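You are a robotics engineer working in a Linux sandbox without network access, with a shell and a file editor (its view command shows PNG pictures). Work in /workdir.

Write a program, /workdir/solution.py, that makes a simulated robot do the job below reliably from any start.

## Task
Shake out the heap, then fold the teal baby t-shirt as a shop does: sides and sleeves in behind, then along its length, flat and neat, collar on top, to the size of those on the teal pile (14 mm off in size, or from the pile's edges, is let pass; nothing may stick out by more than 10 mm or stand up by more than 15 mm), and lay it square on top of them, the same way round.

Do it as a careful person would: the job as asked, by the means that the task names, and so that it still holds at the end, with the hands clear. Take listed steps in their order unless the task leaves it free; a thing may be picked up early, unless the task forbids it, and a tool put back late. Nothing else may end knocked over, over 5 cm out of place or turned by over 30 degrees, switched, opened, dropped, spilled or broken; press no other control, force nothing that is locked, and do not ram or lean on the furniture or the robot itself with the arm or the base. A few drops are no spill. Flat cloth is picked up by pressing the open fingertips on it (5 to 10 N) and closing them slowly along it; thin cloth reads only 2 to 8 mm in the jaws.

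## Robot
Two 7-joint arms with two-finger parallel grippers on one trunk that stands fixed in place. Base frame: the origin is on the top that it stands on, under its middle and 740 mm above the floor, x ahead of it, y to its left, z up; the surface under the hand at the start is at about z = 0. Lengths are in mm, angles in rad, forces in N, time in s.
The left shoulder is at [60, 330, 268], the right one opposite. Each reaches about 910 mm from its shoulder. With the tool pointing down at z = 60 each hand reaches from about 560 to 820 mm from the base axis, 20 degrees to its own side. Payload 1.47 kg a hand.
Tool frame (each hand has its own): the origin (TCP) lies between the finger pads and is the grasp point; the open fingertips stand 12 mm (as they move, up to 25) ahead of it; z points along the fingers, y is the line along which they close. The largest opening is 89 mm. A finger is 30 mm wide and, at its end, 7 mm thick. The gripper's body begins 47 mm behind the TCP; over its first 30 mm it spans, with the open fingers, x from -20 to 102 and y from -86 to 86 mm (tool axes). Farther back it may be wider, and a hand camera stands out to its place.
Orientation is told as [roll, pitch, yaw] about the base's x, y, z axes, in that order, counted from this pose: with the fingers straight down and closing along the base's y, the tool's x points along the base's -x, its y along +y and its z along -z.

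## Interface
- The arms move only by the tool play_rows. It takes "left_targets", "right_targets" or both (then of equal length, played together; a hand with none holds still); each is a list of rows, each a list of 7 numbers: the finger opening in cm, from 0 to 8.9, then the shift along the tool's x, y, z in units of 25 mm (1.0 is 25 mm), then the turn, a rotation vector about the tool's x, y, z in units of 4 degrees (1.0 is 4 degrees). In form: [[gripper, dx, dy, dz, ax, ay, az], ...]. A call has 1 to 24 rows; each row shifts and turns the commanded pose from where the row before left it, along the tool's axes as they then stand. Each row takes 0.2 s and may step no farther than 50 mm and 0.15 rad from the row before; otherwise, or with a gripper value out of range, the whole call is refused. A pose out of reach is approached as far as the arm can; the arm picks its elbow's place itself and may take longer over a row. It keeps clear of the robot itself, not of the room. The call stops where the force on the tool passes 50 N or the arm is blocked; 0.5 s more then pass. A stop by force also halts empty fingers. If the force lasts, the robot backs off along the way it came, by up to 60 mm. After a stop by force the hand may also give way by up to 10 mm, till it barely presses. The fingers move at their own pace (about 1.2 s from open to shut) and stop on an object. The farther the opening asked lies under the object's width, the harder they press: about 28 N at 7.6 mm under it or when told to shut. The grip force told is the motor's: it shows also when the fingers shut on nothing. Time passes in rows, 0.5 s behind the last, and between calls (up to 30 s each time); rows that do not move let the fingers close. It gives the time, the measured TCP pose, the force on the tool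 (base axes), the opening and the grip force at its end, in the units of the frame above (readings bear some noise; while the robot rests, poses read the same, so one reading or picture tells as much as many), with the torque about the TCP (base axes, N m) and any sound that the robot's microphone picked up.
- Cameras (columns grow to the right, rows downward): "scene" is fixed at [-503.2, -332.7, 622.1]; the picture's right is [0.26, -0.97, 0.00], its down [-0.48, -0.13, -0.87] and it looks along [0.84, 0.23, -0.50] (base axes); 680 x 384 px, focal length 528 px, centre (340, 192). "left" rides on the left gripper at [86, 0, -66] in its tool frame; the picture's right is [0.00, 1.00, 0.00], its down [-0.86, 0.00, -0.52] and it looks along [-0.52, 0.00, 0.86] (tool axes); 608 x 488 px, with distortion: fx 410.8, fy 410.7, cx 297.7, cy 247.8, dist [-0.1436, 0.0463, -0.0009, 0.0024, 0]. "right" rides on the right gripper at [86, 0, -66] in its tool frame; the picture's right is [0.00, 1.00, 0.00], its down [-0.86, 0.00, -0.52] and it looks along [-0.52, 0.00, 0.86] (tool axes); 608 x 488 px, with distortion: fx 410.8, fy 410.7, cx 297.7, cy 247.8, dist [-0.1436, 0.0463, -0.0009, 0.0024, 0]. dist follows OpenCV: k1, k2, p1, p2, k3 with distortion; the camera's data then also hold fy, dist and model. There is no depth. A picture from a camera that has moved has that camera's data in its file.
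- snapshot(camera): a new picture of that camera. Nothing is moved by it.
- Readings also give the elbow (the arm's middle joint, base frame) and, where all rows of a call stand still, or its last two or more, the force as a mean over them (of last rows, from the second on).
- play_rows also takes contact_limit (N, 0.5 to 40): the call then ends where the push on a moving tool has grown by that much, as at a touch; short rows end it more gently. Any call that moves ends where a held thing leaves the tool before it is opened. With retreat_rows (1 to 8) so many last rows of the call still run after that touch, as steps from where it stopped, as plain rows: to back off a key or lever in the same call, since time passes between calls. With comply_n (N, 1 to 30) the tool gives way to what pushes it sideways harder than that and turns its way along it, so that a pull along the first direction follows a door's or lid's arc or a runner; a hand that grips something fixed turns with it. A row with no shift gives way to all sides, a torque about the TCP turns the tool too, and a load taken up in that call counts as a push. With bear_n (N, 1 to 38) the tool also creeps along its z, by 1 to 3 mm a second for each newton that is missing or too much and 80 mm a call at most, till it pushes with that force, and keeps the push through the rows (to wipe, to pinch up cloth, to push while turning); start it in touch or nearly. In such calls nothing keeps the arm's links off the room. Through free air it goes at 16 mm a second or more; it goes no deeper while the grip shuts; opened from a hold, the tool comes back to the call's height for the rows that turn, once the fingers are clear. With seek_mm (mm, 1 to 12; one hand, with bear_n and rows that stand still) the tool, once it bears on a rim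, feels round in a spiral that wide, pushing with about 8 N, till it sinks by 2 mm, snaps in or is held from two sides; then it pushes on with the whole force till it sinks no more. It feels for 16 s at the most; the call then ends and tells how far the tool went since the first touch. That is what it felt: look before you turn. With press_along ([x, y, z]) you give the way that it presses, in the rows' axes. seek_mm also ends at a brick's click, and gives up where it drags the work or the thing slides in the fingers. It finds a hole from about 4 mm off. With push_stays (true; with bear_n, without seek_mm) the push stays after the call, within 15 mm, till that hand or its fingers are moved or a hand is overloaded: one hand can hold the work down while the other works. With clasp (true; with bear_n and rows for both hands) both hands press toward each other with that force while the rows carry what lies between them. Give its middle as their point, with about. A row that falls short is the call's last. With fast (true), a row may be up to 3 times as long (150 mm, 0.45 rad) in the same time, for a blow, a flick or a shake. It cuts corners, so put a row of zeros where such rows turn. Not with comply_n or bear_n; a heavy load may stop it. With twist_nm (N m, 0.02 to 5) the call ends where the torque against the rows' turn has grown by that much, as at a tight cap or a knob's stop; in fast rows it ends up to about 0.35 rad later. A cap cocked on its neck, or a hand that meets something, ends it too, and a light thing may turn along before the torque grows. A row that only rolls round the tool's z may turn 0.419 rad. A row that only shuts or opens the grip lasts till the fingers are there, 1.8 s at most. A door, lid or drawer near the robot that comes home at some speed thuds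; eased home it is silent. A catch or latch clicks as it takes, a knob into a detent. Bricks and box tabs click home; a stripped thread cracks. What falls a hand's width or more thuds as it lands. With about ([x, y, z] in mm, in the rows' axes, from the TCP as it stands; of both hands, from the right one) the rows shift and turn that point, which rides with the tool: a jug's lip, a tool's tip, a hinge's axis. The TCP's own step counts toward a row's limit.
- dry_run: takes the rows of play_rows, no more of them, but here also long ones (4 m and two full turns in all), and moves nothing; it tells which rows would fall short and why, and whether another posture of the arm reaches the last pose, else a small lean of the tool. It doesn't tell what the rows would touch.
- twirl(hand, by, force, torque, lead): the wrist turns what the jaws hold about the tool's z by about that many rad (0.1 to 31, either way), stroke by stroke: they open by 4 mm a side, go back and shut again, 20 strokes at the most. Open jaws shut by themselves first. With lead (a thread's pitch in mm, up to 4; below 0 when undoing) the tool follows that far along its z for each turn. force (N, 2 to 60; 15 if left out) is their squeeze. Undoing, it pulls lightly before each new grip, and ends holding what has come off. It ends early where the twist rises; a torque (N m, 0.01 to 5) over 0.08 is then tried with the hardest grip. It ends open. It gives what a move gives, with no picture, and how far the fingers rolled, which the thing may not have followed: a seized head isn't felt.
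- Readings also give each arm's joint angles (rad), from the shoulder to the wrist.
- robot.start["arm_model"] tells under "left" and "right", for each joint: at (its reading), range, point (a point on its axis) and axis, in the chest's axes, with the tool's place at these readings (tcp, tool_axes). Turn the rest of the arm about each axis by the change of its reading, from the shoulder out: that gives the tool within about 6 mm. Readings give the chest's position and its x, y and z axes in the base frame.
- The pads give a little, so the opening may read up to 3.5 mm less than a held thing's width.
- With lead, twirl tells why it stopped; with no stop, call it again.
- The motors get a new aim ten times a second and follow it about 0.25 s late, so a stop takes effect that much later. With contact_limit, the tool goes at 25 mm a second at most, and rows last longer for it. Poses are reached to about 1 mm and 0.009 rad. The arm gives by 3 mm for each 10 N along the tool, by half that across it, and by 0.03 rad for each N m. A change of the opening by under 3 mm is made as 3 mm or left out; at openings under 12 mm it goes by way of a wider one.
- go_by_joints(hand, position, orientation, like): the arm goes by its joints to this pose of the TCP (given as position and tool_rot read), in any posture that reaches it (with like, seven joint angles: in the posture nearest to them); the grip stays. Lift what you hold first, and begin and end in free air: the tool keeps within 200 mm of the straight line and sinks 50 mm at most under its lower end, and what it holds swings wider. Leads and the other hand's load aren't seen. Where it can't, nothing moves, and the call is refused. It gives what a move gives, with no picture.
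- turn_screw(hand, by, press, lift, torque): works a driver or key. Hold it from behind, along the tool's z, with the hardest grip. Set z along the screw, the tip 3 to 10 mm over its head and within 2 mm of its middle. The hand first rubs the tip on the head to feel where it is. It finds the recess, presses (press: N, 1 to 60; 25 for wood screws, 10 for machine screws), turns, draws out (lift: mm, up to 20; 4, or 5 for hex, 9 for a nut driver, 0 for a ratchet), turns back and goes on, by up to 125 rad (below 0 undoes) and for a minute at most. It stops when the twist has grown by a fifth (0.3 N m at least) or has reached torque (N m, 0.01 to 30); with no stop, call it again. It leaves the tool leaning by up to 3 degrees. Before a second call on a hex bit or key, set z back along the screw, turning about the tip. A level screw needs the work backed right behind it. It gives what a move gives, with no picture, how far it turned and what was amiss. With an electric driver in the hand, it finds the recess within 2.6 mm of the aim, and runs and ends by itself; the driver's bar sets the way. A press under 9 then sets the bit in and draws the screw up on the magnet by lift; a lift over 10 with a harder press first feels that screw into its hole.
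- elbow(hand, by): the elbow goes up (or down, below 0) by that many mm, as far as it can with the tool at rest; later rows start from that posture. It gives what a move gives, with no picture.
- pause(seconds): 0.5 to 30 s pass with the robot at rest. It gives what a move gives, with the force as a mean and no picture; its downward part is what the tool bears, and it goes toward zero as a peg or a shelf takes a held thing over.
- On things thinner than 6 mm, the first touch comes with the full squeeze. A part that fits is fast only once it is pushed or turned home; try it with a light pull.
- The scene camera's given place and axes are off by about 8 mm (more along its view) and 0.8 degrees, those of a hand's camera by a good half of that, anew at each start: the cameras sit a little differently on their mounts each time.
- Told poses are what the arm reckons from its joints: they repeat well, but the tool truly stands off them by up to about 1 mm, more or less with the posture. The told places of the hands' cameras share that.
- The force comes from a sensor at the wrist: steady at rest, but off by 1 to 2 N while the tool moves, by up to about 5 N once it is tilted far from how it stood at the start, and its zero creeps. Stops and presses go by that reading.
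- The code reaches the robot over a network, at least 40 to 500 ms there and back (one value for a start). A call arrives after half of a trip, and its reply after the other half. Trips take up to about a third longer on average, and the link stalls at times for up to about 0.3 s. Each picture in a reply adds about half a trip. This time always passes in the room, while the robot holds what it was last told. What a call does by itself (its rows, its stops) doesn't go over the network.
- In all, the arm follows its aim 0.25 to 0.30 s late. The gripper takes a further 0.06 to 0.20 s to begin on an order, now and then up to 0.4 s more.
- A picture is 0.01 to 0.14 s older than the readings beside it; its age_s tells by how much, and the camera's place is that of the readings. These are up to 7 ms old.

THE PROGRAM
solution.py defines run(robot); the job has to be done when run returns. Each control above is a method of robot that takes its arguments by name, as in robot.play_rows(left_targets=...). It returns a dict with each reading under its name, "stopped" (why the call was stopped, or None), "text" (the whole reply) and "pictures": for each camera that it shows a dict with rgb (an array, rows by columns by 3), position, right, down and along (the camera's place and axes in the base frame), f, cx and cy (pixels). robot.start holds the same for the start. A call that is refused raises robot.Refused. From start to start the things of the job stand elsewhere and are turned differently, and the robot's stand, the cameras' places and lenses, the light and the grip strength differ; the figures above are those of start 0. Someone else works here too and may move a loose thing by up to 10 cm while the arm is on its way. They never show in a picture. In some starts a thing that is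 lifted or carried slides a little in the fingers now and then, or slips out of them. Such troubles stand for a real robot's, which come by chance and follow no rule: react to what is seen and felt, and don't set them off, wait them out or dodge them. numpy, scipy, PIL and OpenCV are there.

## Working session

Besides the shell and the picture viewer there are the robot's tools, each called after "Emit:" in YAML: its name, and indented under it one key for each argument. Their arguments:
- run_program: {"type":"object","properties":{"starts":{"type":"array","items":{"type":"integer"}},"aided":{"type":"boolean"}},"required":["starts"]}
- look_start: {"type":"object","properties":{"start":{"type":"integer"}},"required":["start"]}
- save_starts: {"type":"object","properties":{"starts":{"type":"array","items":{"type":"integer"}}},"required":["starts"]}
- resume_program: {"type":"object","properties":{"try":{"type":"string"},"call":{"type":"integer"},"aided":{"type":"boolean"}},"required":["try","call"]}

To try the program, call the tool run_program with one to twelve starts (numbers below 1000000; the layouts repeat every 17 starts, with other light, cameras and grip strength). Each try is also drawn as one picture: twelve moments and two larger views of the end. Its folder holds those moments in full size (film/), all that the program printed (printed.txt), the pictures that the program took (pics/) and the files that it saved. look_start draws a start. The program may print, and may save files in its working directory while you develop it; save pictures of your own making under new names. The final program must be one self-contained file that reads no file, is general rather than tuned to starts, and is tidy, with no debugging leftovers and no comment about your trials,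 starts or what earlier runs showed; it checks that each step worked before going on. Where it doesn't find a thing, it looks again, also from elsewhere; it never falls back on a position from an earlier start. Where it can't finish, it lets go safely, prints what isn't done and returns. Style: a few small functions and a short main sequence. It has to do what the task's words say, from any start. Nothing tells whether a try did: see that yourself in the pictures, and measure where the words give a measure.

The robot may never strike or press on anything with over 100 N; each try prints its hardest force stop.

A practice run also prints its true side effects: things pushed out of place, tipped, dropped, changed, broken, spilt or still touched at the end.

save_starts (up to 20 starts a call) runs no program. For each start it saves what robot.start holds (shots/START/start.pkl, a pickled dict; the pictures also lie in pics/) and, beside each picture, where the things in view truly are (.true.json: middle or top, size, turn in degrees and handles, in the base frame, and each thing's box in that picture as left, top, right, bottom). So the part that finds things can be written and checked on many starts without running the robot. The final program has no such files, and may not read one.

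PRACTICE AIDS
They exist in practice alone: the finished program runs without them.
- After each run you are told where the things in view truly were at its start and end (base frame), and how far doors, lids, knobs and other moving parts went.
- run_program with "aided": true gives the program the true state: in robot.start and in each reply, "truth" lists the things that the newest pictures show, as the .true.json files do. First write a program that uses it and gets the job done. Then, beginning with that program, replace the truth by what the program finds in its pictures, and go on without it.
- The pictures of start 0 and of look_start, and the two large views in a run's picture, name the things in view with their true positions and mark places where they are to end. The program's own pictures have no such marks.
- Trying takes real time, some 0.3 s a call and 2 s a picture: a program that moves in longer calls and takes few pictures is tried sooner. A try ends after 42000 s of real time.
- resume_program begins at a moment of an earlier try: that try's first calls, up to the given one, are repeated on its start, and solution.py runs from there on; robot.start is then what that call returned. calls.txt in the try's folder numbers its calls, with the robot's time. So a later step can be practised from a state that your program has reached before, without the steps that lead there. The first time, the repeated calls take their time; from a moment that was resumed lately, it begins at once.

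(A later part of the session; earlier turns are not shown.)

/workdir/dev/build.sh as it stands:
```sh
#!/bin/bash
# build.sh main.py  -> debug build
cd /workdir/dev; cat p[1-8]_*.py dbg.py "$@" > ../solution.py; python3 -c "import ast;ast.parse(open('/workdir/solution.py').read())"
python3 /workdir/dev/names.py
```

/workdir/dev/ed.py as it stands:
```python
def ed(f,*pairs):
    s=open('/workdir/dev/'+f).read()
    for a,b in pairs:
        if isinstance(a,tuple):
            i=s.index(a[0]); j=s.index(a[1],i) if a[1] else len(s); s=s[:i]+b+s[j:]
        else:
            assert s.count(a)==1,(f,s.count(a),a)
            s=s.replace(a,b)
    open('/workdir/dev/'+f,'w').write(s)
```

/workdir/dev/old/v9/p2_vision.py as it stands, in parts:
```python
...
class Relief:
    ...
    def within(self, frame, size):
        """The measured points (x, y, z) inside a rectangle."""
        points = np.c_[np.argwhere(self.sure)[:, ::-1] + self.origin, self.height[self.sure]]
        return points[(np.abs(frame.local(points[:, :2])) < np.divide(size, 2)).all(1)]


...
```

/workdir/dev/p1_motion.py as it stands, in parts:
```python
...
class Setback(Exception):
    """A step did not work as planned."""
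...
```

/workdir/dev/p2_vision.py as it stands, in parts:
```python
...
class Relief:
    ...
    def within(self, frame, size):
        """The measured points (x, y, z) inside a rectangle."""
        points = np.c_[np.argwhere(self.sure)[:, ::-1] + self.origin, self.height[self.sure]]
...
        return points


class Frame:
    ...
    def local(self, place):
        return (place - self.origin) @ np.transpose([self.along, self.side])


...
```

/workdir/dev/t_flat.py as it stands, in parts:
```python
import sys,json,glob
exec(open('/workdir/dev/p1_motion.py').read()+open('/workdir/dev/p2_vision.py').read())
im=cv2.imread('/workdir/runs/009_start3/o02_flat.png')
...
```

```bash
cd /workdir/dev; cat p5_fold.py p6_stack.py m11.py dbg.py
```

```text
# ---------------------------------------------------------------- folding

def fold_track(start, end, opening, last_z, arch=0.8, z=0.5):
    """A grip whose inner finger stands on `start`, and the arc that takes it over to `end`."""
    way, radius = unit(end - start), norm(end - start) / 2
    track = nip(start, way, opening, z=z)
    for angle in np.linspace(0, np.pi, 9)[1:]:
        height = arch * radius * np.sin(angle) + last_z * min(1, 2 * angle / np.pi)
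        track.append(pose(start + way * radius * (1 - np.cos(angle)), height, track[0][3]))
    return track


def fold_over(cell, plan, way, least=1.1):
    cell.pinch(plan, least)
    cell.carry(plan)
    cell.release(plan, 26 * way)


def slide(cell, start, goal, height, force=8):
    """Press on the folded shirt with open fingers, and shift and turn it from one frame to another."""
    turn = wrap(heading(goal.along) - heading(start.along))
    plan = cell.assign(*[[np.linspace(pose(start.origin, height, yaw, OPEN), pose(goal.origin, height, yaw + turn, OPEN), 7)]
                         for yaw in heading(start.along) + np.array([90, 135, 45, 0] if abs(turn) > 1 else [0, 90])])
    if not plan:
        raise Setback("there is no room to slide the shirt")
    for hand, track in plan.items():
        cell.press(hand, track[0], force)
        cell.move({hand: cell.at[hand] + track[1:] - track[0]}, step=25)
        cell.move({hand: moved(cell.at[hand], dz=90)})


def fold_side(cell, cloth, frame, side, line):
    """Turn one side and its sleeve over; `line` gives the fold's distance from the middle along the shirt."""
    local = frame.local(cloth.outline) * [1, side]
    sleeve = local[local[:, 1] > local[:, 1].max() - 12].mean(0)

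    def track(along, edge, slack, last_z):
        start, end = edge - 22, 2 * line(along) - (edge - 22) + slack
        return fold_track(frame.place([along, side * start]), frame.place([along, side * end]), 28, last_z)

    arm = track(sleeve[0] - 5, sleeve[1], 8, 10)
    seams = [track(along, np.max(side * np.array(edges(cloth, frame, along))), 0, 7) for along in (22, 40, 58)]
    plan = cell.assign(*[(arm, seam) for seam in seams])
    if not plan:
        raise Setback("there is no room to fold a side in")
    fold_over(cell, plan, -side * frame.side)


def find_strip(cell, along):
    """The axes at the hem of the shirt with its sides folded in, and its length and width."""
    cloth = cell.find_shirt(z=6)
    middle, size = box(cloth, along)
    frame = Frame(middle.place([-size[0] / 2, 0]), middle.along)
    log("strip", size.round(), frame.origin.round(), [np.round(edges(cloth, frame, at)).astype(int).tolist() for at in range(10, 310, 40)])
    return frame, size


def fold_sides(cell, cloth, frame, width, side):
    """Fold in the given side, and then the other."""
    fold_side(cell, cloth, frame, side, lambda along: width / 2)
    cloth = cell.find_shirt(z=4)
    frame, _ = fit_pattern(cloth, frame, folded=side)
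    stations = np.arange(20, 290, 30)
    first = np.poly1d(np.polyfit(stations, [np.max(side * np.array(edges(cloth, frame, at))) for at in stations], 1))
    log("edges", [np.round(edges(cloth, frame, at)).astype(int).tolist() for at in range(10, 310, 40)])
    fold_side(cell, cloth, frame, -side, lambda along: np.clip(width - first(along), width / 2 - 8, width / 2 + 8))
    return find_strip(cell, frame.along)


def find_packet(cell):
    cloth = cell.find_shirt(z=12, height=330)
    return cloth, *box(cloth, print_direction(cloth))


def half_fold_plan(cell, frame, length, need):
    """Bring the shoulders over onto the hem. They go up first, which draws the hem in by about 45 mm."""
    held, end = length - 46, V["land"]
    way = [(held - 4, 45), (held - 5, 90), (held - 6, 125), (0.73 * held + 0.27 * end, 120),
           (0.43 * held + 0.57 * end, 103), (end + 36, 62), (end, 20)]
    grips = {side: nip(frame.place([held, side]), -frame.along, 34) for side in (64, -64)}
    return cell.assign([track + [pose(frame.place([along, side]), z, track[0][3]) for along, z in way]
                        for side, track in grips.items()], need=need)


def find_hem(cell, frame):
    """How far along a frame the hem lies, seen past the raised shoulders."""
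    view = TopView(cell.picture("left"), frame.place([45, 0]), 6, (90, 90))
    local = frame.local(np.argwhere(opened(view.teal, 3))[:, ::-1] + view.origin)
    cv2.imwrite("hem.png", view.rgb[..., ::-1].transpose(1, 0, 2)[::-1, ::-1])
    if len(local) < 500:
        raise Setback("the hem is not to be seen")
    return np.percentile(local[:, 0], 3)


def fold_in_half(cell, frame, size):
    plan = half_fold_plan(cell, frame, size[0], 1)
    if not plan:
        grasp = Frame(frame.place([90, 0]), frame.along)
        slide(cell, grasp, Frame(grasp.origin - (frame.origin[0] - cell.spot[0] + 194) * frame.along, frame.along), 36)
        frame, size = find_strip(cell, frame.along)
        plan = half_fold_plan(cell, frame, size[0], -8)
    if not plan:
        raise Setback("there is no room to fold the shirt in half")
    cell.pinch(plan, 3.0)
    cell.carry(plan, last=-2)
    hem = find_hem(cell, frame)
    log("hem at", round(hem), frame.place([hem, 0]).round())
    shift = np.clip(hem - 45, -20, 20) * frame.along
    cell.carry({hand: [moved(p, shift) for p in track] for hand, track in plan.items()}, first=-2)
    cell.release(plan, -26 * frame.along)
    cell.shirt_at = frame.place([hem + size[0] / 4, 0])


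def turn_round(cell):
    """Turn the folded shirt on the table until its collar points away from the robot."""
    stage = Frame(cell.spot - [15, 20], [1, 0])
    for _ in range(3):
        cloth, packet, size = find_packet(cell)
        log("packet", packet.origin.round(), round(heading(packet.along)), size.round())
        if abs(heading(packet.along)) < 12:
            return cloth, packet, size
        slide(cell, packet, stage, 42)
        cell.shirt_at = stage.origin
    raise Setback("the folded shirt would not turn")


def check_packet(cloth, packet, size, wanted):
    """The size must be the pile's, and the collar must lie out flat, without deep shadows."""
    bee = Frame(cloth.yellow.mean(0), packet.along)
    collar, chest = (patch(cloth.view, bee, along, 65, cloth.view.light) for along in ((72, 115), (40, 60)))
    log("staged", (size - wanted).round(), "collar", round(np.percentile(collar, 3) / np.median(chest), 2), "bee", (size[0] / 2 - packet.local(bee.origin)[0]).round())
    if np.abs(size - wanted).max() > 12:
        raise Setback("the folded shirt is not of the pile's size")
    if np.percentile(collar, 3) < 0.69 * np.median(chest):
        raise Setback("the collar does not lie flat")


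# ---------------------------------------------------------------- stacking

def height_of_pile(cell):
    return np.percentile(cell.relief(cell.pile_at, 20).within(Frame(cell.pile_at, [1, 0]), [120, 120])[:, 2], 90)


def find_pile(cell):
    """The axes and the size of the pile's top shirt."""
    if cell.pile_top is None:
        cell.pile_at = cell.find(cell.pile_at, 30, 380).centre
        cell.pile_top = height_of_pile(cell)
    cloth = cell.find(cell.pile_at, cell.pile_top - 20, 330)
    cell.pile_at = cloth.centre
    return box(cloth, print_direction(cloth))


def leading_side(cell, pile):
    """The side of the pile that faces away from the work spot."""
    return np.sign(pile.side @ (pile.origin - cell.spot))


def drag_plan(cell, packet, width, pile, top):
    """Take the packet by one side, draw it round the arm's base and up onto the pile. Its other side never
    leaves the ground, which keeps the folds shut."""
    side, held = leading_side(cell, pile), width / 2 - 34
    base = min(BASE.values(), key=lambda at: norm(pile.origin - at))
    track = nip(packet.place([0, side * held]), -side * packet.side, 44, 14)
    yaw, turn, way = track[0][3], wrap(heading(pile.along) - heading(packet.along)), side * pile.side
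    ramp = [(-116, 87, 12), (-71, 90, 14), (-41, 90, 20), (-10, 59, 28), (V["over"], 14, V["end_lean"])]
    ramp = [pose(pile.origin + (held + along) * way, top + z, yaw + turn, 0, lean * way) for along, z, lean in ramp]
    start = packet.place([0, side * (held + 20)])
    asides = np.outer(np.arange(-72, 73, 4), across(unit(ramp[0][:2] - start)))
    for share in np.linspace(0, 0.875, 8):
        options = start + share * (ramp[0][:2] - start) + asides * (share > 0)
        room = np.minimum(sample(cell.room, options - cell.map_origin), 105) + 3 * np.minimum(norm(options - base) - 174, 0)
        turned = turn * np.clip(2 * share - 0.8, 0, 1)
        track.append(pose(options[np.argmax(room - 0.2 * norm(asides))], np.interp(share, (0, 0.3, 0.6), (35, 70, V["cruise"])),
                          yaw + turned, 0, 12 * side * direction(heading(packet.side) + turned)))
    return cell.assign([track + ramp])


def lay_on_pile(cell, packet, width, pile, top):
    plan = drag_plan(cell, packet, width, pile, top)
    if not plan:
        raise Setback("the pile is out of reach")
    cell.pinch(plan, 5.5)
    truth_now(cell, "drag0")
    cell.carry(plan, last=-4, step=25)
    truth_now(cell, "drag1")
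    cell.carry(plan, first=-4, step=22)
    truth_now(cell, "drag2")
    way = leading_side(cell, pile) * pile.side
    cell.move({hand: [moved(cell.at[hand], out * way, dz, 26) for out, dz in ((0, 0), (6, 0), (26, 2), (46, 8), (60, 100))] for hand in plan})


def misfit_on_pile(cell, face, pile, size):
    """The axes of the shirt on the pile, and how far its outline stands out beyond the pile's on each side."""
    cloth = cell.find(pile.origin, cell.pile_top + 10, 380)
    now, likeness = recognise(face, TopView(cloth.view.picture, pile.origin, cell.pile_top + 22), pile)
    local = pile.local(cloth.outline)
    beyond = np.r_[local.max(0), -local.min(0)] - np.tile(size / 2, 2)
    log("ON PILE", pile.local(now.origin).round(), round(wrap(heading(now.along) - heading(pile.along))), round(likeness, 2), "beyond", beyond.round())
    judge(cell, cloth)
    if likeness < 0.55:
        raise Setback("the shirt has lost its shape on the way to the pile")
    return now, beyond


def square_up(cell, face, pile, size):
    """Shift and turn the shirt on the pile, a little farther than it is off, since its layers give."""
    for attempt in range(3):
        now, beyond = misfit_on_pile(cell, face, pile, size)
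        shift, turn = pile.origin - now.origin, wrap(heading(pile.along) - heading(now.along))
        if attempt == 2 or abs(turn) < 3.5 and np.abs(pile.local(now.origin)).max() < 6:
            return
        goal = Frame(pile.origin + 5 * unit(shift) * (norm(shift) > 4), direction(heading(pile.along) + 2 * np.sign(turn) * (abs(turn) > 2)))
        slide(cell, now, goal, cell.pile_top + 42, 5)


def pat_flat(cell, pile, size):
    """Press down what stands up on the shirt."""
    for attempt in range(5):
        relief = cell.relief(pile.origin, cell.pile_top)
        points = relief.within(pile, size - 16) - [0, 0, cell.pile_top]
        peak = points[points[:, 2] >= np.percentile(points[:, 2], 99)]
        *at, height = peak[norm(peak[:, :2] - np.median(peak[:, :2], axis=0)).argmin()]
        log("RELIEF", np.percentile(points[:, 2], [10, 50, 90, 99.5]).round(), pile.local(at).round(), "true", TRUTH.get("top_z", 0) - 40)
        draw_relief(relief, cell.pile_top)
        if attempt == 4 or height < min(31, np.median(points[:, 2]) + 13):
            break
        out = at - min(BASE.values(), key=lambda base: norm(at - base))
        pat = pose(at, cell.pile_top + 45, heading(pile.along), 20, np.clip((215 - norm(out)) / 4, 0, 22) * unit(out))
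        for hand, track in (cell.assign([[pat]], need=3) or {}).items():
            cell.press(hand, track[0], 10)
            cell.move({hand: moved(cell.at[hand], dz=90)})


def clear_pile(cell):
    """Lift the shirt off the pile if it lies there."""
    if height_of_pile(cell) > cell.pile_top + 6:
        lift_and_lay(cell, one_hand_plan(cell, grip(cell.pile_at, 90, 44, np.array([8, 0]), cell.pile_top + 4)))


def stack(cell):
    pile, size = find_pile(cell)
    cloth, packet, packet_size = turn_round(cell)
    try:
        check_packet(cloth, packet, packet_size, size)
    except Setback as e:
        log("WOULD REDO", e)
    face = patch(TopView(cloth.view.picture, packet.origin, 22), packet, (-65, 65), 65)
    cell.shirt_at = (packet.origin + pile.origin) / 2
    lay_on_pile(cell, packet, packet_size[1], pile, cell.pile_top)
    square_up(cell, face, pile, size)
    pat_flat(cell, pile, size)
    misfit_on_pile(cell, face, pile, size)
V = dict(over=13, end_lean=35, land=101)
def run(robot):
    k = int(np.argmin(norm(np.array(STARTS) - robot.start["right_position"])))
    n = [0, 1, 3, 4, 5, 6, 7, 8, 9, 10, 12, 16, 2, 11, 13, 14, 15].index(k)
    V.update(cruise=(102, 118)[n // 2 % 2])
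    log(k, V)
    cell = Cell(robot)
    try:
        survey(cell)
        log("survey", cell.shirt_at, cell.pile_at, cell.spot)
        pickle.dump(dict(mount=cell.mount, table=cell.table, room=cell.room.astype(np.float16), spot=cell.spot, pile_at=cell.pile_at), open("cell.pkl", "wb"))
        pile, size = find_pile(cell)
        log("pile", pile.origin.round(), round(heading(pile.along)), size.round(), cell.pile_top)
        cloth, frame = spread_face_down(cell)
        log("FLAT")
        fold_in_half(cell, *fold_sides(cell, cloth, frame, size[1] - 6, leading_side(cell, pile)))
        stack(cell)
        oblique(cell, cell.pile_at, cell.pile_top)
        if n % 2:
            clear_pile(cell)
            cell.find_shirt()
    except Setback as e:
        print("SETBACK", e)
    print("t", cell.reading["time_s"], "real", round(time.time() - T0))

# ---- debugging wrappers (development only)
import time, pickle
LOG = open("log.txt", "w")
T0 = time.time()
def log(*a):
    print(*a, file=LOG, flush=True)
_move = Arms.move
LAST = [0, 0]
def _logged(self, paths, step=45.0, **o):
    try:
        _move(self, paths, step, **o)
    except Setback as e:
        log("  SETBACK", e, "|", self.reading["text"][:900].replace("\n", " "), self.reading["left_joint angles"], self.reading["right_joint angles"])
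        raise
    finally:
        r = self.reading
        if r["time_s"] - LAST[0] > 8 and LAST[1] < 2:
            LAST[1] += 1
            log("  SLOW", r["text"].replace("\n", " ")[420:1300])
        LAST[0] = r["time_s"]
        log("  mv t=%.1f real=%.0f" % (r["time_s"], time.time() - T0), *["%s cmd%s got%s yaw%.0f w%.1f F%s" % (h[0], np.round(np.atleast_2d(paths[h])[-1]).astype(int).tolist(), np.round(r[h + "_position"]).astype(int).tolist(), np.degrees(r[h + "_tool_rot"][2]), r[h + "_gripper_width"], np.round(r[h + "_ft_force"]).astype(int).tolist()) for h in paths], r["stopped"] or "")
Arms.move = _logged
COUNT = [0]
TRUTH = {}
_picture = Cell.picture
def _pic(self, hand):
    r = self.robot.snapshot(camera=hand)
    t = r.get("truth")
    for x in (t["things"] if isinstance(t, dict) else t or []):
        if x["name"].startswith("teal"):
            TRUTH.update(x)
            log("   truth", np.array(x["own_corners"]).astype(int).tolist(), [int(v) for v in x["neck"]], x["lies_open"], "top", x["top_z"], "corners", np.array(x["corners"]).astype(int).tolist())
    piles = [(np.array(x["centre"]).astype(int).tolist(), int(x["yaw"] + 90)) for x in (t["things"] if isinstance(t, dict) else t or []) if x["name"].startswith("folded")]
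    if piles and piles != TRUTH.get("piles"):
        TRUTH["piles"] = piles
        log("   piles", sorted(piles, key=lambda p: -p[0][2]))
    return remounted(r["pictures"][hand], self.mount[hand])
Cell.picture = _pic
def draw(cloth, tag="", marks=(), lines=(), half=260):
    v = cloth.view
    im = v.rgb[..., ::-1].copy()
    for l in lines:
        cv2.polylines(im, [np.round(np.array(l) - v.origin).astype(np.int32)], True, (255, 0, 255), 1)
    for m in marks:
        cv2.circle(im, tuple(int(c) for c in np.round(m - v.origin)), 4, (0, 0, 255), 1)
    c = np.round(cloth.centre - v.origin).astype(int)
    im = cv2.getRectSubPix(im, (2 * half, 2 * half), (float(c[0]), float(c[1])))
    COUNT[0] += 1
    cv2.imwrite("o%02d_%s.png" % (COUNT[0], tag), im.transpose(1, 0, 2)[::-1, ::-1])
def side_shot(cell, hand, tag):
    COUNT[0] += 1
    cv2.imwrite("o%02d_%s.png" % (COUNT[0], tag), cell.picture(hand)["rgb"][::-1, ::-1, ::-1])
SAVED = []
_find = Cell.find
def _found(self, near, z, height, *a):
    c = _find(self, near, z, height, *a)
    SAVED.append((c.view.picture, c.centre, z, dict(TRUTH)))
    pickle.dump(SAVED, open("finds.pkl", "wb"))
    f, mis = fit_body(c)
    log("find", COUNT[0] + 1, c.centre.round(), c.area, "whole" if c.whole else "CUT", "up" if c.face_up else "", "hem None misfit", round(mis, 1))
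    draw(c, "t%.0f" % self.reading["time_s"], [c.outline[i] for i, _, _ in c.corners()], [f.place(PATTERN)] if mis < 12 else [])
    return c
Cell.find = _found
_assign = Cell.assign
def _asg(self, *c, **k):
    p = _assign(self, *c, **k)
    log("  assign least %.0f" % self.least, p and {h: t[0, :4].round().tolist() for h, t in p.items()})
    return p
Cell.assign = _asg
STARTS = [[374.7, -462.1, 355.7], [433.7, -445.7, 295.3], [462.0, 34.8, 275.1], [413.5, -484.4, 287.4], [360.6, -529.4, 347.4], [367.0, -525.1, 308.3], [325.5, -423.1, 366.8], [390.4, -531.2, 339.7], [371.1, -453.5, 341.2], [383.0, -513.5, 352.3], [363.3, -536.4, 328.1], [394.2, -505.4, 332.9], [353.3, -486.7, 363.5], [356.9, -532.2, 320.0], [419.4, -484.4, 324.4], [379.1, -401.7, 312.0], [415.4, -470.9, 286.8]]
def oblique(cell, at, z):
    """side view from the right hand"""
    yaw = 90 if at[1] > -200 else 270
    p = np.array([min(max(at[0], 275), 280), at[1] + (-150 if yaw == 90 else 170)])
    cell.travel({"right": pose(p, z + 83 + 30 * (yaw == 270), wrist_yaw("right", p, yaw), OPEN, -15 * direction(yaw))})
    side_shot(cell, "right", "side")

def draw_relief(r, floor):
    col = cv2.applyColorMap(np.clip((r.height - floor) * 6, 0, 255).astype(np.uint8), cv2.COLORMAP_JET); col[~r.sure] = 0
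    COUNT[0] += 1
    cv2.imwrite("o%02d_h.png" % COUNT[0], cv2.resize(col, (520, 520)).transpose(1, 0, 2)[::-1, ::-1])
    SAVED.extend((p, r.origin + 130, floor, dict(TRUTH)) for p in r.pictures)
    pickle.dump(SAVED, open("finds.pkl", "wb"))
_swing = Arms.swing
def _swung(self, hand, goal):
    t = self.reading["time_s"]
    try:
        _swing(self, hand, goal)
    finally:
        r = self.reading
        LAST[0] = r["time_s"]
        log("  mv swing %s %s dt%.1f J%s" % (hand, goal.round().astype(int).tolist(), r["time_s"] - t, np.round(r[hand + "_joint angles"], 1).tolist()), r["stopped"] or "")
Arms.swing = _swung
def truth_now(cell, tag, save=False):
    r = cell.robot.snapshot(camera="scene")
    t = r.get("truth")
    for x in (t["things"] if isinstance(t, dict) else t or []):
        if x["name"].startswith("teal"):
            log("T", tag, np.array(x["own_corners"]).astype(int).tolist(), [int(v) for v in x["neck"]], x["lies_open"], "top", x["top_z"])
    log("T   piles", sorted([(np.array(x["centre"]).astype(int).tolist(), int(x["yaw"] + 90)) for x in (t["things"] if isinstance(t, dict) else t or []) if x["name"].startswith("folded")], key=lambda p: -p[0][2]))
    if save:
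        cv2.imwrite("s_%s.png" % tag, r["pictures"]["scene"]["rgb"][..., ::-1])

def judge(cell, cloth):
    """true corners of the shirt in the frame of the pile's top shirt"""
    c, a = max(TRUTH.get("piles", [([200, -550, 30], 0)]), key=lambda p: p[0][2])
    f = Frame(c[:2], direction(a))
    if "corners" in TRUTH:
        log("JUDGE corners", f.local(np.array(TRUTH["corners"])[:, :2]).round().astype(int).tolist(), "own", f.local(np.array(TRUTH["own_corners"])[:, :2]).round().astype(int).tolist(),
            "neck", f.local(np.array(TRUTH["neck"][:2])).round(), "top", TRUTH["top_z"] - 40, "pile", c, a)
    im = TopView(cloth.view.picture, f.origin, 52, (200, 200))
    rgb = im.rgb[..., ::-1].copy()
    m = np.c_[-f.side * 0.5, -f.along * 0.5, f.place([130, 130]) - im.origin]
    rgb = cv2.warpAffine(rgb, m, (520, 520), flags=cv2.WARP_INVERSE_MAP | cv2.INTER_LINEAR)
    cv2.rectangle(rgb, (260 - 163, 260 - 178), (260 + 163, 260 + 178), (255, 0, 255), 1)
    COUNT[0] += 1
    cv2.imwrite("o%02d_judge.png" % COUNT[0], rgb)
```

```bash
cd /workdir/dev; python3 - <<'E'
from ed import ed
ed('p2_vision.py', ('''        return points[(np.abs(frame.local(points[:, :2])) < np.divide(size, 2)).all(1)]
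''','''        points = points[(np.abs(frame.local(points[:, :2])) < np.divide(size, 2)).all(1)]
        if len(points) < 500:
            raise Setback("the pile's height cannot be seen")
        return points
'''))
E
./build.sh m11.py; cd ..; timeout 500 python3 dev/mock.py 4 032_start4:0~20,19,11,20,21,25,25,25,27,28,29,30,31,32,33,34,25,25,33,34,12,12,12 2>&1 | tail -5; grep -v "mv \|assign" tmp/mock/log.txt | tail -30 | cut -c1-200
```

```text
SETBACK the pile's height cannot be seen
t 339.9000000000004 real 41
FLAT
find 7 [281.  25.] 74108 whole  hem None misfit 25.2
edges [[-82, 126], [-80, 128], [-79, 127], [-81, 126], [-82, 126], [-82, 174], [-86, 199], [-88, 156]]
find 8 [280.   2.] 55796 whole  hem None misfit 46.2
strip [343. 165.] [112.  -9.] [[-84, 81], [-83, 84], [-81, 84], [-83, 83], [-83, 82], [-82, 83], [-84, 83], [-85, 82]]
find 9 [235.  -1.] 54807 whole  hem None misfit 46.9
strip [342. 165.] [ 69. -13.] [[-81, 82], [-81, 84], [-80, 84], [-82, 83], [-83, 82], [-81, 83], [-84, 83], [-85, 82]]
hem at 1 [ 70. -13.]
find 10 [ 215. -592.] 26793 whole up hem None misfit 47.1
find 11 [186.  -6.] 26430 whole up hem None misfit 46.6
packet [183.  -6.] -177 [164. 168.]
find 12 [234.   2.] 27486 whole up hem None misfit 47.6
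packet [236.   1.] -7 [169. 170.]
staged [-9.  6.] collar 0.73 bee 130.0
T   piles []
T   piles []
T   piles []
find 13 [ 216. -577.] 34418 whole up hem None misfit 38.6
ON PILE [-3. -7.] 4 0.87 beyond [-1. 69.  1. 14.]
find 15 [ 216. -577.] 34418 whole up hem None misfit 38.6
ON PILE [-3. -7.] 4 0.87 beyond [-1. 69.  1. 14.]
find 17 [ 216. -577.] 34418 whole up hem None misfit 38.6
ON PILE [-3. -7.] 4 0.87 beyond [-1. 69.  1. 14.]
RELIEF [12. 16. 30. 38.] [ 58. -62.] true -40
RELIEF [10. 15. 26. 32.] [-54. -51.] true -40
RELIEF [14. 16. 26. 32.] [ 61. -65.] true -40
RELIEF [ 9. 14. 20. 27.] [ 63. -66.] true -40
RELIEF [-9.  0. 62. 62.] [-5.  3.] true -40
find 24 [ 217. -580.] 34114 whole up hem None misfit 42.7
ON PILE [  2. -11.] 4 0.93 beyond [ 1. 62.  1. 13.]
```

Emit:
run_program:
  starts: [0,1,3,4,5,6,7,8,9,10,12,16]
  aided: true

```text
start 0: the program ran to its end; ended at 172 s after 70 calls; force stops 0; side effects: none; picture: runs/034_start0/film.png
truly, at the start (base frame, mm): teal baby t-shirt middle [133.0, -106.0, 32.0], its own corners (two of the hem, then the upper outer ends) [[86.0, -141.0, 2.0], [119.0, -129.0, 2.0], [216.0, -157.0, 5.0], [98.0, -33.0, 6.0]], the middle of its top edge [217.0, -61.0, 8.0], 23% lying open; box leaflet middle [537.0, 180.0, 133.0], turned -90.0 degrees; purple washcloth middle [469.0, -359.0, 28.0], its own corners [[479.0, -351.0, 11.0], [563.0, -323.0, 19.0], [568.0, -302.0, 27.0], [359.0, -298.0, 27.0]], 25% lying open; small wicker basket middle [463.0, -350.0, 35.0], turned -90.0 degrees; folded baby t-shirt middle [245.0, -573.0, 30.0], turned -99.0 degrees; filler leaflet middle [537.0, -670.0, 133.0], turned -90.0 degrees; folded baby t-shirt middle [253.0, -578.0, 10.0], turned -101.0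 degrees
truly, at the end (base frame, mm): teal baby t-shirt middle [292.0, -5.0, 4.0], its own corners (two of the hem, then the upper outer ends) [[131.0, -154.0, 2.0], [105.0, 102.0, 9.0], [350.0, 202.0, 6.0], [393.0, -178.0, 9.0]], the middle of its top edge [431.0, 22.0, 2.0], 94% lying open; folded baby t-shirt middle [245.0, -573.0, 30.0], turned -99.0 degrees; folded baby t-shirt middle [253.0, -578.0, 10.0], turned -101.0 degrees; purple washcloth middle [469.0, -359.0, 28.0], its own corners [[479.0, -351.0, 11.0], [563.0, -323.0, 19.0], [568.0, -302.0, 27.0], [359.0, -298.0, 27.0]], 25% lying open; small wicker basket middle [463.0, -350.0, 35.0], turned -90.0 degrees; filler leaflet middle [537.0, -670.0, 133.0], turned -90.0 degrees
SETBACK the left hand fell short by 38 mm
t 171.7 real 1128

start 1: the program ran to its end; ended at 343 s after 140 calls; force stops 0; side effects: none; picture: runs/034_start1/film.png
truly, at the start (base frame, mm): teal baby t-shirt middle [133.0, -106.0, 32.0], its own corners (two of the hem, then the upper outer ends) [[86.0, -141.0, 2.0], [119.0, -129.0, 2.0], [216.0, -157.0, 5.0], [98.0, -33.0, 6.0]], the middle of its top edge [217.0, -61.0, 8.0], 23% lying open; purple washcloth middle [469.0, -359.0, 28.0], its own corners [[479.0, -351.0, 11.0], [563.0, -323.0, 19.0], [568.0, -302.0, 27.0], [359.0, -298.0, 27.0]], 25% lying open; small wicker basket middle [463.0, -350.0, 35.0], turned -90.0 degrees; box leaflet middle [537.0, 180.0, 133.0], turned -90.0 degrees; filler leaflet middle [537.0, -670.0, 133.0], turned -90.0 degrees; folded baby t-shirt middle [184.0, -528.0, 30.0], turned -63.0 degrees; folded baby t-shirt middle [189.0, -517.0, 10.0], turned -66.0 degrees
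truly, at the end (base frame, mm): teal baby t-shirt middle [229.0, -19.0, 12.0], its own corners (two of the hem, then the upper outer ends) [[325.0, -2.0, 10.0], [301.0, -69.0, 11.0], [220.0, -19.0, 5.0], [236.0, 26.0, 18.0]], the middle of its top edge [302.0, -23.0, 6.0], 31% lying open; folded baby t-shirt middle [184.0, -528.0, 30.0], turned -63.0 degrees; folded baby t-shirt middle [189.0, -517.0, 10.0], turned -66.0 degrees; purple washcloth middle [469.0, -359.0, 28.0], its own corners [[479.0, -351.0, 11.0], [563.0, -323.0, 19.0], [568.0, -302.0, 27.0], [359.0, -298.0, 27.0]], 25% lying open; small wicker basket middle [463.0, -350.0, 35.0], turned -90.0 degrees; filler leaflet middle [537.0, -670.0, 133.0], turned -90.0 degrees; box leaflet middle [537.0, 180.0, 133.0], turned -90.0 degrees
SETBACK the pile is out of reach
t 342.5 real 2166

start 3: the program ran to its end; ended at 422 s after 197 calls; force stops 0; side effects: none; picture: runs/034_start3/film.png
truly, at the start (base frame, mm): teal baby t-shirt middle [133.0, -106.0, 32.0], its own corners (two of the hem, then the upper outer ends) [[86.0, -142.0, 2.0], [119.0, -129.0, 2.0], [216.0, -157.0, 5.0], [98.0, -33.0, 6.0]], the middle of its top edge [217.0, -61.0, 8.0], 23% lying open; purple washcloth middle [469.0, -359.0, 28.0], its own corners [[479.0, -351.0, 11.0], [563.0, -323.0, 19.0], [568.0, -302.0, 27.0], [359.0, -298.0, 27.0]], 25% lying open; small wicker basket middle [463.0, -350.0, 35.0], turned -90.0 degrees; filler leaflet middle [537.0, -670.0, 133.0], turned -90.0 degrees; box leaflet middle [537.0, 180.0, 133.0], turned -90.0 degrees; folded baby t-shirt middle [178.0, -530.0, 30.0], turned -107.0 degrees; folded baby t-shirt middle [186.0, -537.0, 10.0],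 turned -109.0 degrees
truly, at the end (base frame, mm): teal baby t-shirt middle [169.0, -524.0, 50.0], its own corners (two of the hem, then the upper outer ends) [[267.0, -508.0, 53.0], [238.0, -598.0, 48.0], [187.0, -515.0, 45.0], [175.0, -551.0, 52.0]], the middle of its top edge [238.0, -542.0, 54.0], 30% lying open; small wicker basket middle [463.0, -350.0, 35.0], turned -90.0 degrees; purple washcloth middle [469.0, -359.0, 28.0], its own corners [[479.0, -351.0, 11.0], [563.0, -323.0, 19.0], [568.0, -302.0, 27.0], [359.0, -298.0, 27.0]], 25% lying open; folded baby t-shirt middle [178.0, -530.0, 30.0], turned -107.0 degrees; folded baby t-shirt middle [186.0, -537.0, 10.0], turned -109.0 degrees; filler leaflet middle [537.0, -670.0, 133.0], turned -90.0 degrees
t 421.7 real 2631

start 4: the program ran to its end; ended at 309 s after 149 calls; force stops 0; side effects: none; picture: runs/034_start4/film.png
truly, at the start (base frame, mm): teal baby t-shirt middle [133.0, -106.0, 32.0], its own corners (two of the hem, then the upper outer ends) [[86.0, -141.0, 2.0], [119.0, -129.0, 2.0], [216.0, -157.0, 5.0], [98.0, -33.0, 6.0]], the middle of its top edge [217.0, -61.0, 8.0], 23% lying open; box leaflet middle [537.0, 180.0, 133.0], turned -90.0 degrees; filler leaflet middle [537.0, -670.0, 133.0], turned -90.0 degrees; folded baby t-shirt middle [218.0, -594.0, 30.0], turned -111.0 degrees; folded baby t-shirt middle [226.0, -598.0, 10.0], turned -113.0 degrees; purple washcloth middle [469.0, -359.0, 28.0], its own corners [[479.0, -351.0, 11.0], [563.0, -323.0, 19.0], [568.0, -302.0, 27.0], [359.0, -298.0, 27.0]], 25% lying open; small wicker basket middle [463.0, -350.0, 35.0], turned -90.0 degrees
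truly, at the end (base frame, mm): teal baby t-shirt middle [230.0, -28.0, 11.0], its own corners (two of the hem, then the upper outer ends) [[328.0, -5.0, 19.0], [301.0, -91.0, 12.0], [247.0, -1.0, 5.0], [234.0, -57.0, 10.0]], the middle of its top edge [304.0, -39.0, 6.0], 31% lying open; folded baby t-shirt middle [218.0, -594.0, 30.0], turned -111.0 degrees; box leaflet middle [537.0, 180.0, 133.0], turned -90.0 degrees; folded baby t-shirt middle [226.0, -598.0, 10.0], turned -113.0 degrees; purple washcloth middle [469.0, -359.0, 28.0], its own corners [[479.0, -351.0, 11.0], [563.0, -323.0, 19.0], [568.0, -302.0, 27.0], [359.0, -298.0, 27.0]], 25% lying open; small wicker basket middle [463.0, -350.0, 35.0], turned -90.0 degrees; filler leaflet middle [537.0, -670.0, 133.0], turned -90.0 degrees
SETBACK the folded shirt would not turn
t 309.1 real 2170

start 5: the program ran to its end; ended at 453 s after 208 calls; force stops 0; side effects: none; picture: runs/034_start5/film.png
truly, at the start (base frame, mm): teal baby t-shirt middle [133.0, -106.0, 32.0], its own corners (two of the hem, then the upper outer ends) [[86.0, -141.0, 2.0], [119.0, -129.0, 2.0], [216.0, -157.0, 5.0], [98.0, -33.0, 6.0]], the middle of its top edge [217.0, -61.0, 8.0], 23% lying open; filler leaflet middle [537.0, -670.0, 133.0], turned -90.0 degrees; folded baby t-shirt middle [179.0, -545.0, 30.0], turned -118.0 degrees; purple washcloth middle [469.0, -359.0, 28.0], its own corners [[479.0, -351.0, 11.0], [563.0, -323.0, 19.0], [568.0, -302.0, 27.0], [359.0, -298.0, 27.0]], 25% lying open; small wicker basket middle [463.0, -350.0, 35.0], turned -90.0 degrees; folded baby t-shirt middle [187.0, -547.0, 10.0], turned -120.0 degrees; box leaflet middle [537.0, 180.0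, 133.0], turned -90.0 degrees
truly, at the end (base frame, mm): teal baby t-shirt middle [169.0, -539.0, 51.0], its own corners (two of the hem, then the upper outer ends) [[269.0, -536.0, 57.0], [229.0, -620.0, 52.0], [152.0, -581.0, 50.0], [167.0, -547.0, 52.0]], the middle of its top edge [234.0, -571.0, 52.0], 31% lying open; small wicker basket middle [463.0, -350.0, 35.0], turned -90.0 degrees; purple washcloth middle [469.0, -359.0, 28.0], its own corners [[479.0, -351.0, 11.0], [563.0, -323.0, 19.0], [568.0, -302.0, 27.0], [359.0, -298.0, 27.0]], 25% lying open; folded baby t-shirt middle [180.0, -544.0, 30.0], turned -116.0 degrees; folded baby t-shirt middle [187.0, -547.0, 10.0], turned -120.0 degrees; filler leaflet middle [537.0, -670.0, 133.0], turned -90.0 degrees
t 452.4 real 2847

start 6: the program ran to its end; ended at 466 s after 183 calls; force stops 0; side effects: none; picture: runs/034_start6/film.png
truly, at the start (base frame, mm): teal baby t-shirt middle [133.0, -106.0, 32.0], its own corners (two of the hem, then the upper outer ends) [[86.0, -142.0, 2.0], [119.0, -129.0, 2.0], [216.0, -157.0, 5.0], [98.0, -33.0, 6.0]], the middle of its top edge [217.0, -61.0, 8.0], 23% lying open; folded baby t-shirt middle [202.0, -480.0, 30.0], turned -96.0 degrees; purple washcloth middle [469.0, -359.0, 28.0], its own corners [[479.0, -351.0, 11.0], [563.0, -323.0, 19.0], [568.0, -302.0, 27.0], [359.0, -298.0, 27.0]], 25% lying open; small wicker basket middle [463.0, -350.0, 35.0], turned -90.0 degrees; folded baby t-shirt middle [210.0, -483.0, 10.0], turned -99.0 degrees; box leaflet middle [537.0, 180.0, 133.0], turned -90.0 degrees; filler leaflet middle [537.0, -670.0, 133.0], turned -90.0 degrees
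truly, at the end (base frame, mm): teal baby t-shirt middle [257.0, -32.0, 11.0], its own corners (two of the hem, then the upper outer ends) [[185.0, -179.0, 2.0], [216.0, -57.0, 2.0], [250.0, 192.0, 10.0], [267.0, -182.0, 7.0]], the middle of its top edge [255.0, 33.0, 2.0], 45% lying open; box leaflet middle [537.0, 180.0, 133.0], turned -90.0 degrees
SETBACK the shirt would not spread out flat
t 466.4 real 3135

start 7: the program ran to its end; ended at 449 s after 182 calls; force stops 0; side effects: none; picture: runs/034_start7/film.png
truly, at the start (base frame, mm): teal baby t-shirt middle [133.0, -106.0, 32.0], its own corners (two of the hem, then the upper outer ends) [[86.0, -141.0, 2.0], [119.0, -129.0, 2.0], [216.0, -157.0, 5.0], [98.0, -33.0, 6.0]], the middle of its top edge [217.0, -61.0, 8.0], 23% lying open; filler leaflet middle [537.0, -670.0, 133.0], turned -90.0 degrees; purple washcloth middle [469.0, -359.0, 28.0], its own corners [[479.0, -351.0, 11.0], [563.0, -323.0, 19.0], [568.0, -302.0, 27.0], [359.0, -298.0, 27.0]], 25% lying open; small wicker basket middle [463.0, -350.0, 35.0], turned -90.0 degrees; box leaflet middle [537.0, 180.0, 133.0], turned -90.0 degrees; folded baby t-shirt middle [167.0, -495.0, 30.0], turned -109.0 degrees; folded baby t-shirt middle [175.0, -500.0, 10.0], turned -112.0 degrees
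truly, at the end (base frame, mm): teal baby t-shirt middle [266.0, -21.0, 14.0], its own corners (two of the hem, then the upper outer ends) [[247.0, 199.0, 16.0], [270.0, 32.0, 2.0], [303.0, -191.0, 1.0], [276.0, -33.0, 10.0]], the middle of its top edge [272.0, -141.0, 2.0], 37% lying open; box leaflet middle [537.0, 180.0, 133.0], turned -90.0 degrees
SETBACK the shirt would not spread out flat
t 449.1 real 3024

start 8: the program ran to its end; ended at 453 s after 200 calls; force stops 0; side effects: none; picture: runs/034_start8/film.png
truly, at the start (base frame, mm): teal baby t-shirt middle [133.0, -106.0, 32.0], its own corners (two of the hem, then the upper outer ends) [[86.0, -142.0, 2.0], [119.0, -129.0, 2.0], [216.0, -157.0, 5.0], [98.0, -33.0, 6.0]], the middle of its top edge [217.0, -61.0, 8.0], 23% lying open; box leaflet middle [537.0, 180.0, 133.0], turned -90.0 degrees; purple washcloth middle [469.0, -359.0, 28.0], its own corners [[479.0, -351.0, 11.0], [563.0, -323.0, 19.0], [568.0, -302.0, 27.0], [359.0, -298.0, 27.0]], 25% lying open; small wicker basket middle [463.0, -350.0, 35.0], turned -90.0 degrees; folded baby t-shirt middle [191.0, -510.0, 30.0], turned -64.0 degrees; filler leaflet middle [537.0, -670.0, 133.0], turned -90.0 degrees; folded baby t-shirt middle [196.0, -498.0, 10.0], turned -67.0 degrees
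truly, at the end (base frame, mm): teal baby t-shirt middle [269.0, 119.0, 16.0], its own corners (two of the hem, then the upper outer ends) [[292.0, -42.0, 17.0], [266.0, -7.0, 1.0], [254.0, 155.0, 26.0], [253.0, 202.0, 13.0]], the middle of its top edge [219.0, 202.0, 27.0], 29% lying open; folded baby t-shirt middle [191.0, -510.0, 30.0], turned -64.0 degrees; folded baby t-shirt middle [196.0, -498.0, 10.0], turned -67.0 degrees; purple washcloth middle [469.0, -359.0, 28.0], its own corners [[479.0, -351.0, 11.0], [563.0, -323.0, 19.0], [568.0, -302.0, 27.0], [359.0, -298.0, 27.0]], 25% lying open; small wicker basket middle [463.0, -350.0, 35.0], turned -90.0 degrees; filler leaflet middle [537.0, -670.0, 133.0], turned -90.0 degrees
t 452.4 real 2892

start 9: the program ran to its end; ended at 395 s after 179 calls; force stops 0; side effects: none; picture: runs/034_start9/film.png
truly, at the start (base frame, mm): teal baby t-shirt middle [133.0, -106.0, 32.0], its own corners (two of the hem, then the upper outer ends) [[86.0, -142.0, 2.0], [119.0, -129.0, 2.0], [216.0, -157.0, 5.0], [98.0, -33.0, 6.0]], the middle of its top edge [217.0, -61.0, 8.0], 23% lying open; box leaflet middle [537.0, 180.0, 133.0], turned -90.0 degrees; filler leaflet middle [537.0, -670.0, 133.0], turned -90.0 degrees; folded baby t-shirt middle [222.0, -595.0, 30.0], turned -64.0 degrees; purple washcloth middle [469.0, -359.0, 28.0], its own corners [[479.0, -351.0, 11.0], [563.0, -323.0, 19.0], [568.0, -302.0, 27.0], [359.0, -298.0, 27.0]], 25% lying open; small wicker basket middle [463.0, -350.0, 35.0], turned -90.0 degrees; folded baby t-shirt middle [227.0, -583.0, 10.0], turned -67.0 degrees
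truly, at the end (base frame, mm): teal baby t-shirt middle [206.0, -600.0, 50.0], its own corners (two of the hem, then the upper outer ends) [[266.0, -503.0, 57.0], [305.0, -593.0, 56.0], [199.0, -581.0, 47.0], [220.0, -614.0, 50.0]], the middle of its top edge [269.0, -567.0, 50.0], 31% lying open; folded baby t-shirt middle [222.0, -596.0, 30.0], turned -64.0 degrees; folded baby t-shirt middle [227.0, -584.0, 10.0], turned -67.0 degrees; purple washcloth middle [469.0, -359.0, 28.0], its own corners [[479.0, -351.0, 11.0], [563.0, -323.0, 19.0], [568.0, -302.0, 27.0], [359.0, -298.0, 27.0]], 25% lying open; small wicker basket middle [463.0, -350.0, 35.0], turned -90.0 degrees; filler leaflet middle [537.0, -670.0, 133.0], turned -90.0 degrees
t 394.3 real 2422

start 10: the program ran to its end; ended at 514 s after 222 calls; force stops 0; side effects: none; picture: runs/034_start10/film.png
truly, at the start (base frame, mm): teal baby t-shirt middle [133.0, -106.0, 32.0], its own corners (two of the hem, then the upper outer ends) [[86.0, -142.0, 2.0], [119.0, -129.0, 2.0], [216.0, -157.0, 5.0], [98.0, -33.0, 6.0]], the middle of its top edge [217.0, -61.0, 8.0], 23% lying open; filler leaflet middle [537.0, -670.0, 133.0], turned -90.0 degrees; box leaflet middle [537.0, 180.0, 133.0], turned -90.0 degrees; folded baby t-shirt middle [182.0, -533.0, 30.0], turned -94.0 degrees; folded baby t-shirt middle [191.0, -534.0, 10.0], turned -97.0 degrees; purple washcloth middle [469.0, -359.0, 28.0], its own corners [[479.0, -351.0, 11.0], [563.0, -323.0, 19.0], [568.0, -302.0, 27.0], [359.0, -298.0, 27.0]], 25% lying open; small wicker basket middle [463.0, -350.0, 35.0], turned -90.0 degrees
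truly, at the end (base frame, mm): teal baby t-shirt middle [264.0, 113.0, 15.0], its own corners (two of the hem, then the upper outer ends) [[327.0, -50.0, 7.0], [245.0, 15.0, 2.0], [244.0, 168.0, 23.0], [200.0, 42.0, 10.0]], the middle of its top edge [213.0, 191.0, 2.0], 35% lying open; folded baby t-shirt middle [181.0, -549.0, 30.0], turned -95.0 degrees; folded baby t-shirt middle [191.0, -534.0, 10.0], turned -97.0 degrees; purple washcloth middle [469.0, -359.0, 28.0], its own corners [[479.0, -351.0, 11.0], [563.0, -323.0, 19.0], [568.0, -302.0, 27.0], [359.0, -298.0, 27.0]], 25% lying open; small wicker basket middle [463.0, -350.0, 35.0], turned -90.0 degrees; filler leaflet middle [537.0, -670.0, 133.0], turned -90.0 degrees
t 513.7 real 2999

start 12: the program ran to its end; ended at 454 s after 203 calls; force stops 0; side effects: none; picture: runs/034_start12/film.png
truly, at the start (base frame, mm): teal baby t-shirt middle [133.0, -106.0, 32.0], its own corners (two of the hem, then the upper outer ends) [[86.0, -142.0, 2.0], [119.0, -129.0, 2.0], [216.0, -157.0, 5.0], [98.0, -33.0, 6.0]], the middle of its top edge [217.0, -61.0, 8.0], 23% lying open; box leaflet middle [537.0, 180.0, 133.0], turned -90.0 degrees; purple washcloth middle [469.0, -359.0, 28.0], its own corners [[479.0, -351.0, 11.0], [563.0, -323.0, 19.0], [568.0, -302.0, 27.0], [359.0, -298.0, 27.0]], 25% lying open; folded baby t-shirt middle [193.0, -559.0, 30.0], turned -98.0 degrees; filler leaflet middle [537.0, -670.0, 133.0], turned -90.0 degrees; small wicker basket middle [463.0, -350.0, 35.0], turned -90.0 degrees; folded baby t-shirt middle [201.0, -564.0, 10.0], turned -101.0 degrees
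truly, at the end (base frame, mm): teal baby t-shirt middle [182.0, -553.0, 51.0], its own corners (two of the hem, then the upper outer ends) [[280.0, -504.0, 58.0], [264.0, -605.0, 55.0], [175.0, -597.0, 49.0], [170.0, -529.0, 47.0]], the middle of its top edge [253.0, -574.0, 52.0], 30% lying open; folded baby t-shirt middle [193.0, -559.0, 30.0], turned -98.0 degrees; small wicker basket middle [463.0, -350.0, 35.0], turned -90.0 degrees; purple washcloth middle [469.0, -359.0, 28.0], its own corners [[479.0, -351.0, 11.0], [563.0, -323.0, 19.0], [568.0, -302.0, 27.0], [359.0, -298.0, 27.0]], 25% lying open; folded baby t-shirt middle [201.0, -564.0, 10.0], turned -101.0 degrees; filler leaflet middle [537.0, -670.0, 133.0], turned -90.0 degrees
t 453.4 real 2724

start 16: the program ran to its end; ended at 186 s after 74 calls; force stops 0; side effects: none; picture: runs/034_start16/film.png
truly, at the start (base frame, mm): teal baby t-shirt middle [133.0, -106.0, 32.0], its own corners (two of the hem, then the upper outer ends) [[86.0, -142.0, 2.0], [119.0, -129.0, 2.0], [216.0, -157.0, 5.0], [98.0, -33.0, 6.0]], the middle of its top edge [217.0, -61.0, 8.0], 23% lying open; purple washcloth middle [469.0, -359.0, 28.0], its own corners [[479.0, -351.0, 11.0], [563.0, -323.0, 19.0], [568.0, -302.0, 27.0], [359.0, -298.0, 27.0]], 25% lying open; small wicker basket middle [463.0, -350.0, 35.0], turned -90.0 degrees; filler leaflet middle [537.0, -670.0, 133.0], turned -90.0 degrees; folded baby t-shirt middle [233.0, -581.0, 30.0], turned -53.0 degrees; folded baby t-shirt middle [235.0, -574.0, 10.0], turned -56.0 degrees; box leaflet middle [537.0, 180.0, 133.0], turned -90.0 degrees
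truly, at the end (base frame, mm): teal baby t-shirt middle [273.0, 21.0, 5.0], its own corners (two of the hem, then the upper outer ends) [[103.0, -38.0, 17.0], [95.0, 124.0, 10.0], [355.0, 204.0, 6.0], [355.0, 33.0, 12.0]], the middle of its top edge [426.0, 6.0, 3.0], 76% lying open; box leaflet middle [537.0, 180.0, 133.0], turned -90.0 degrees
SETBACK the left hand fell short by 70 mm
t 185.9 real 1236
```

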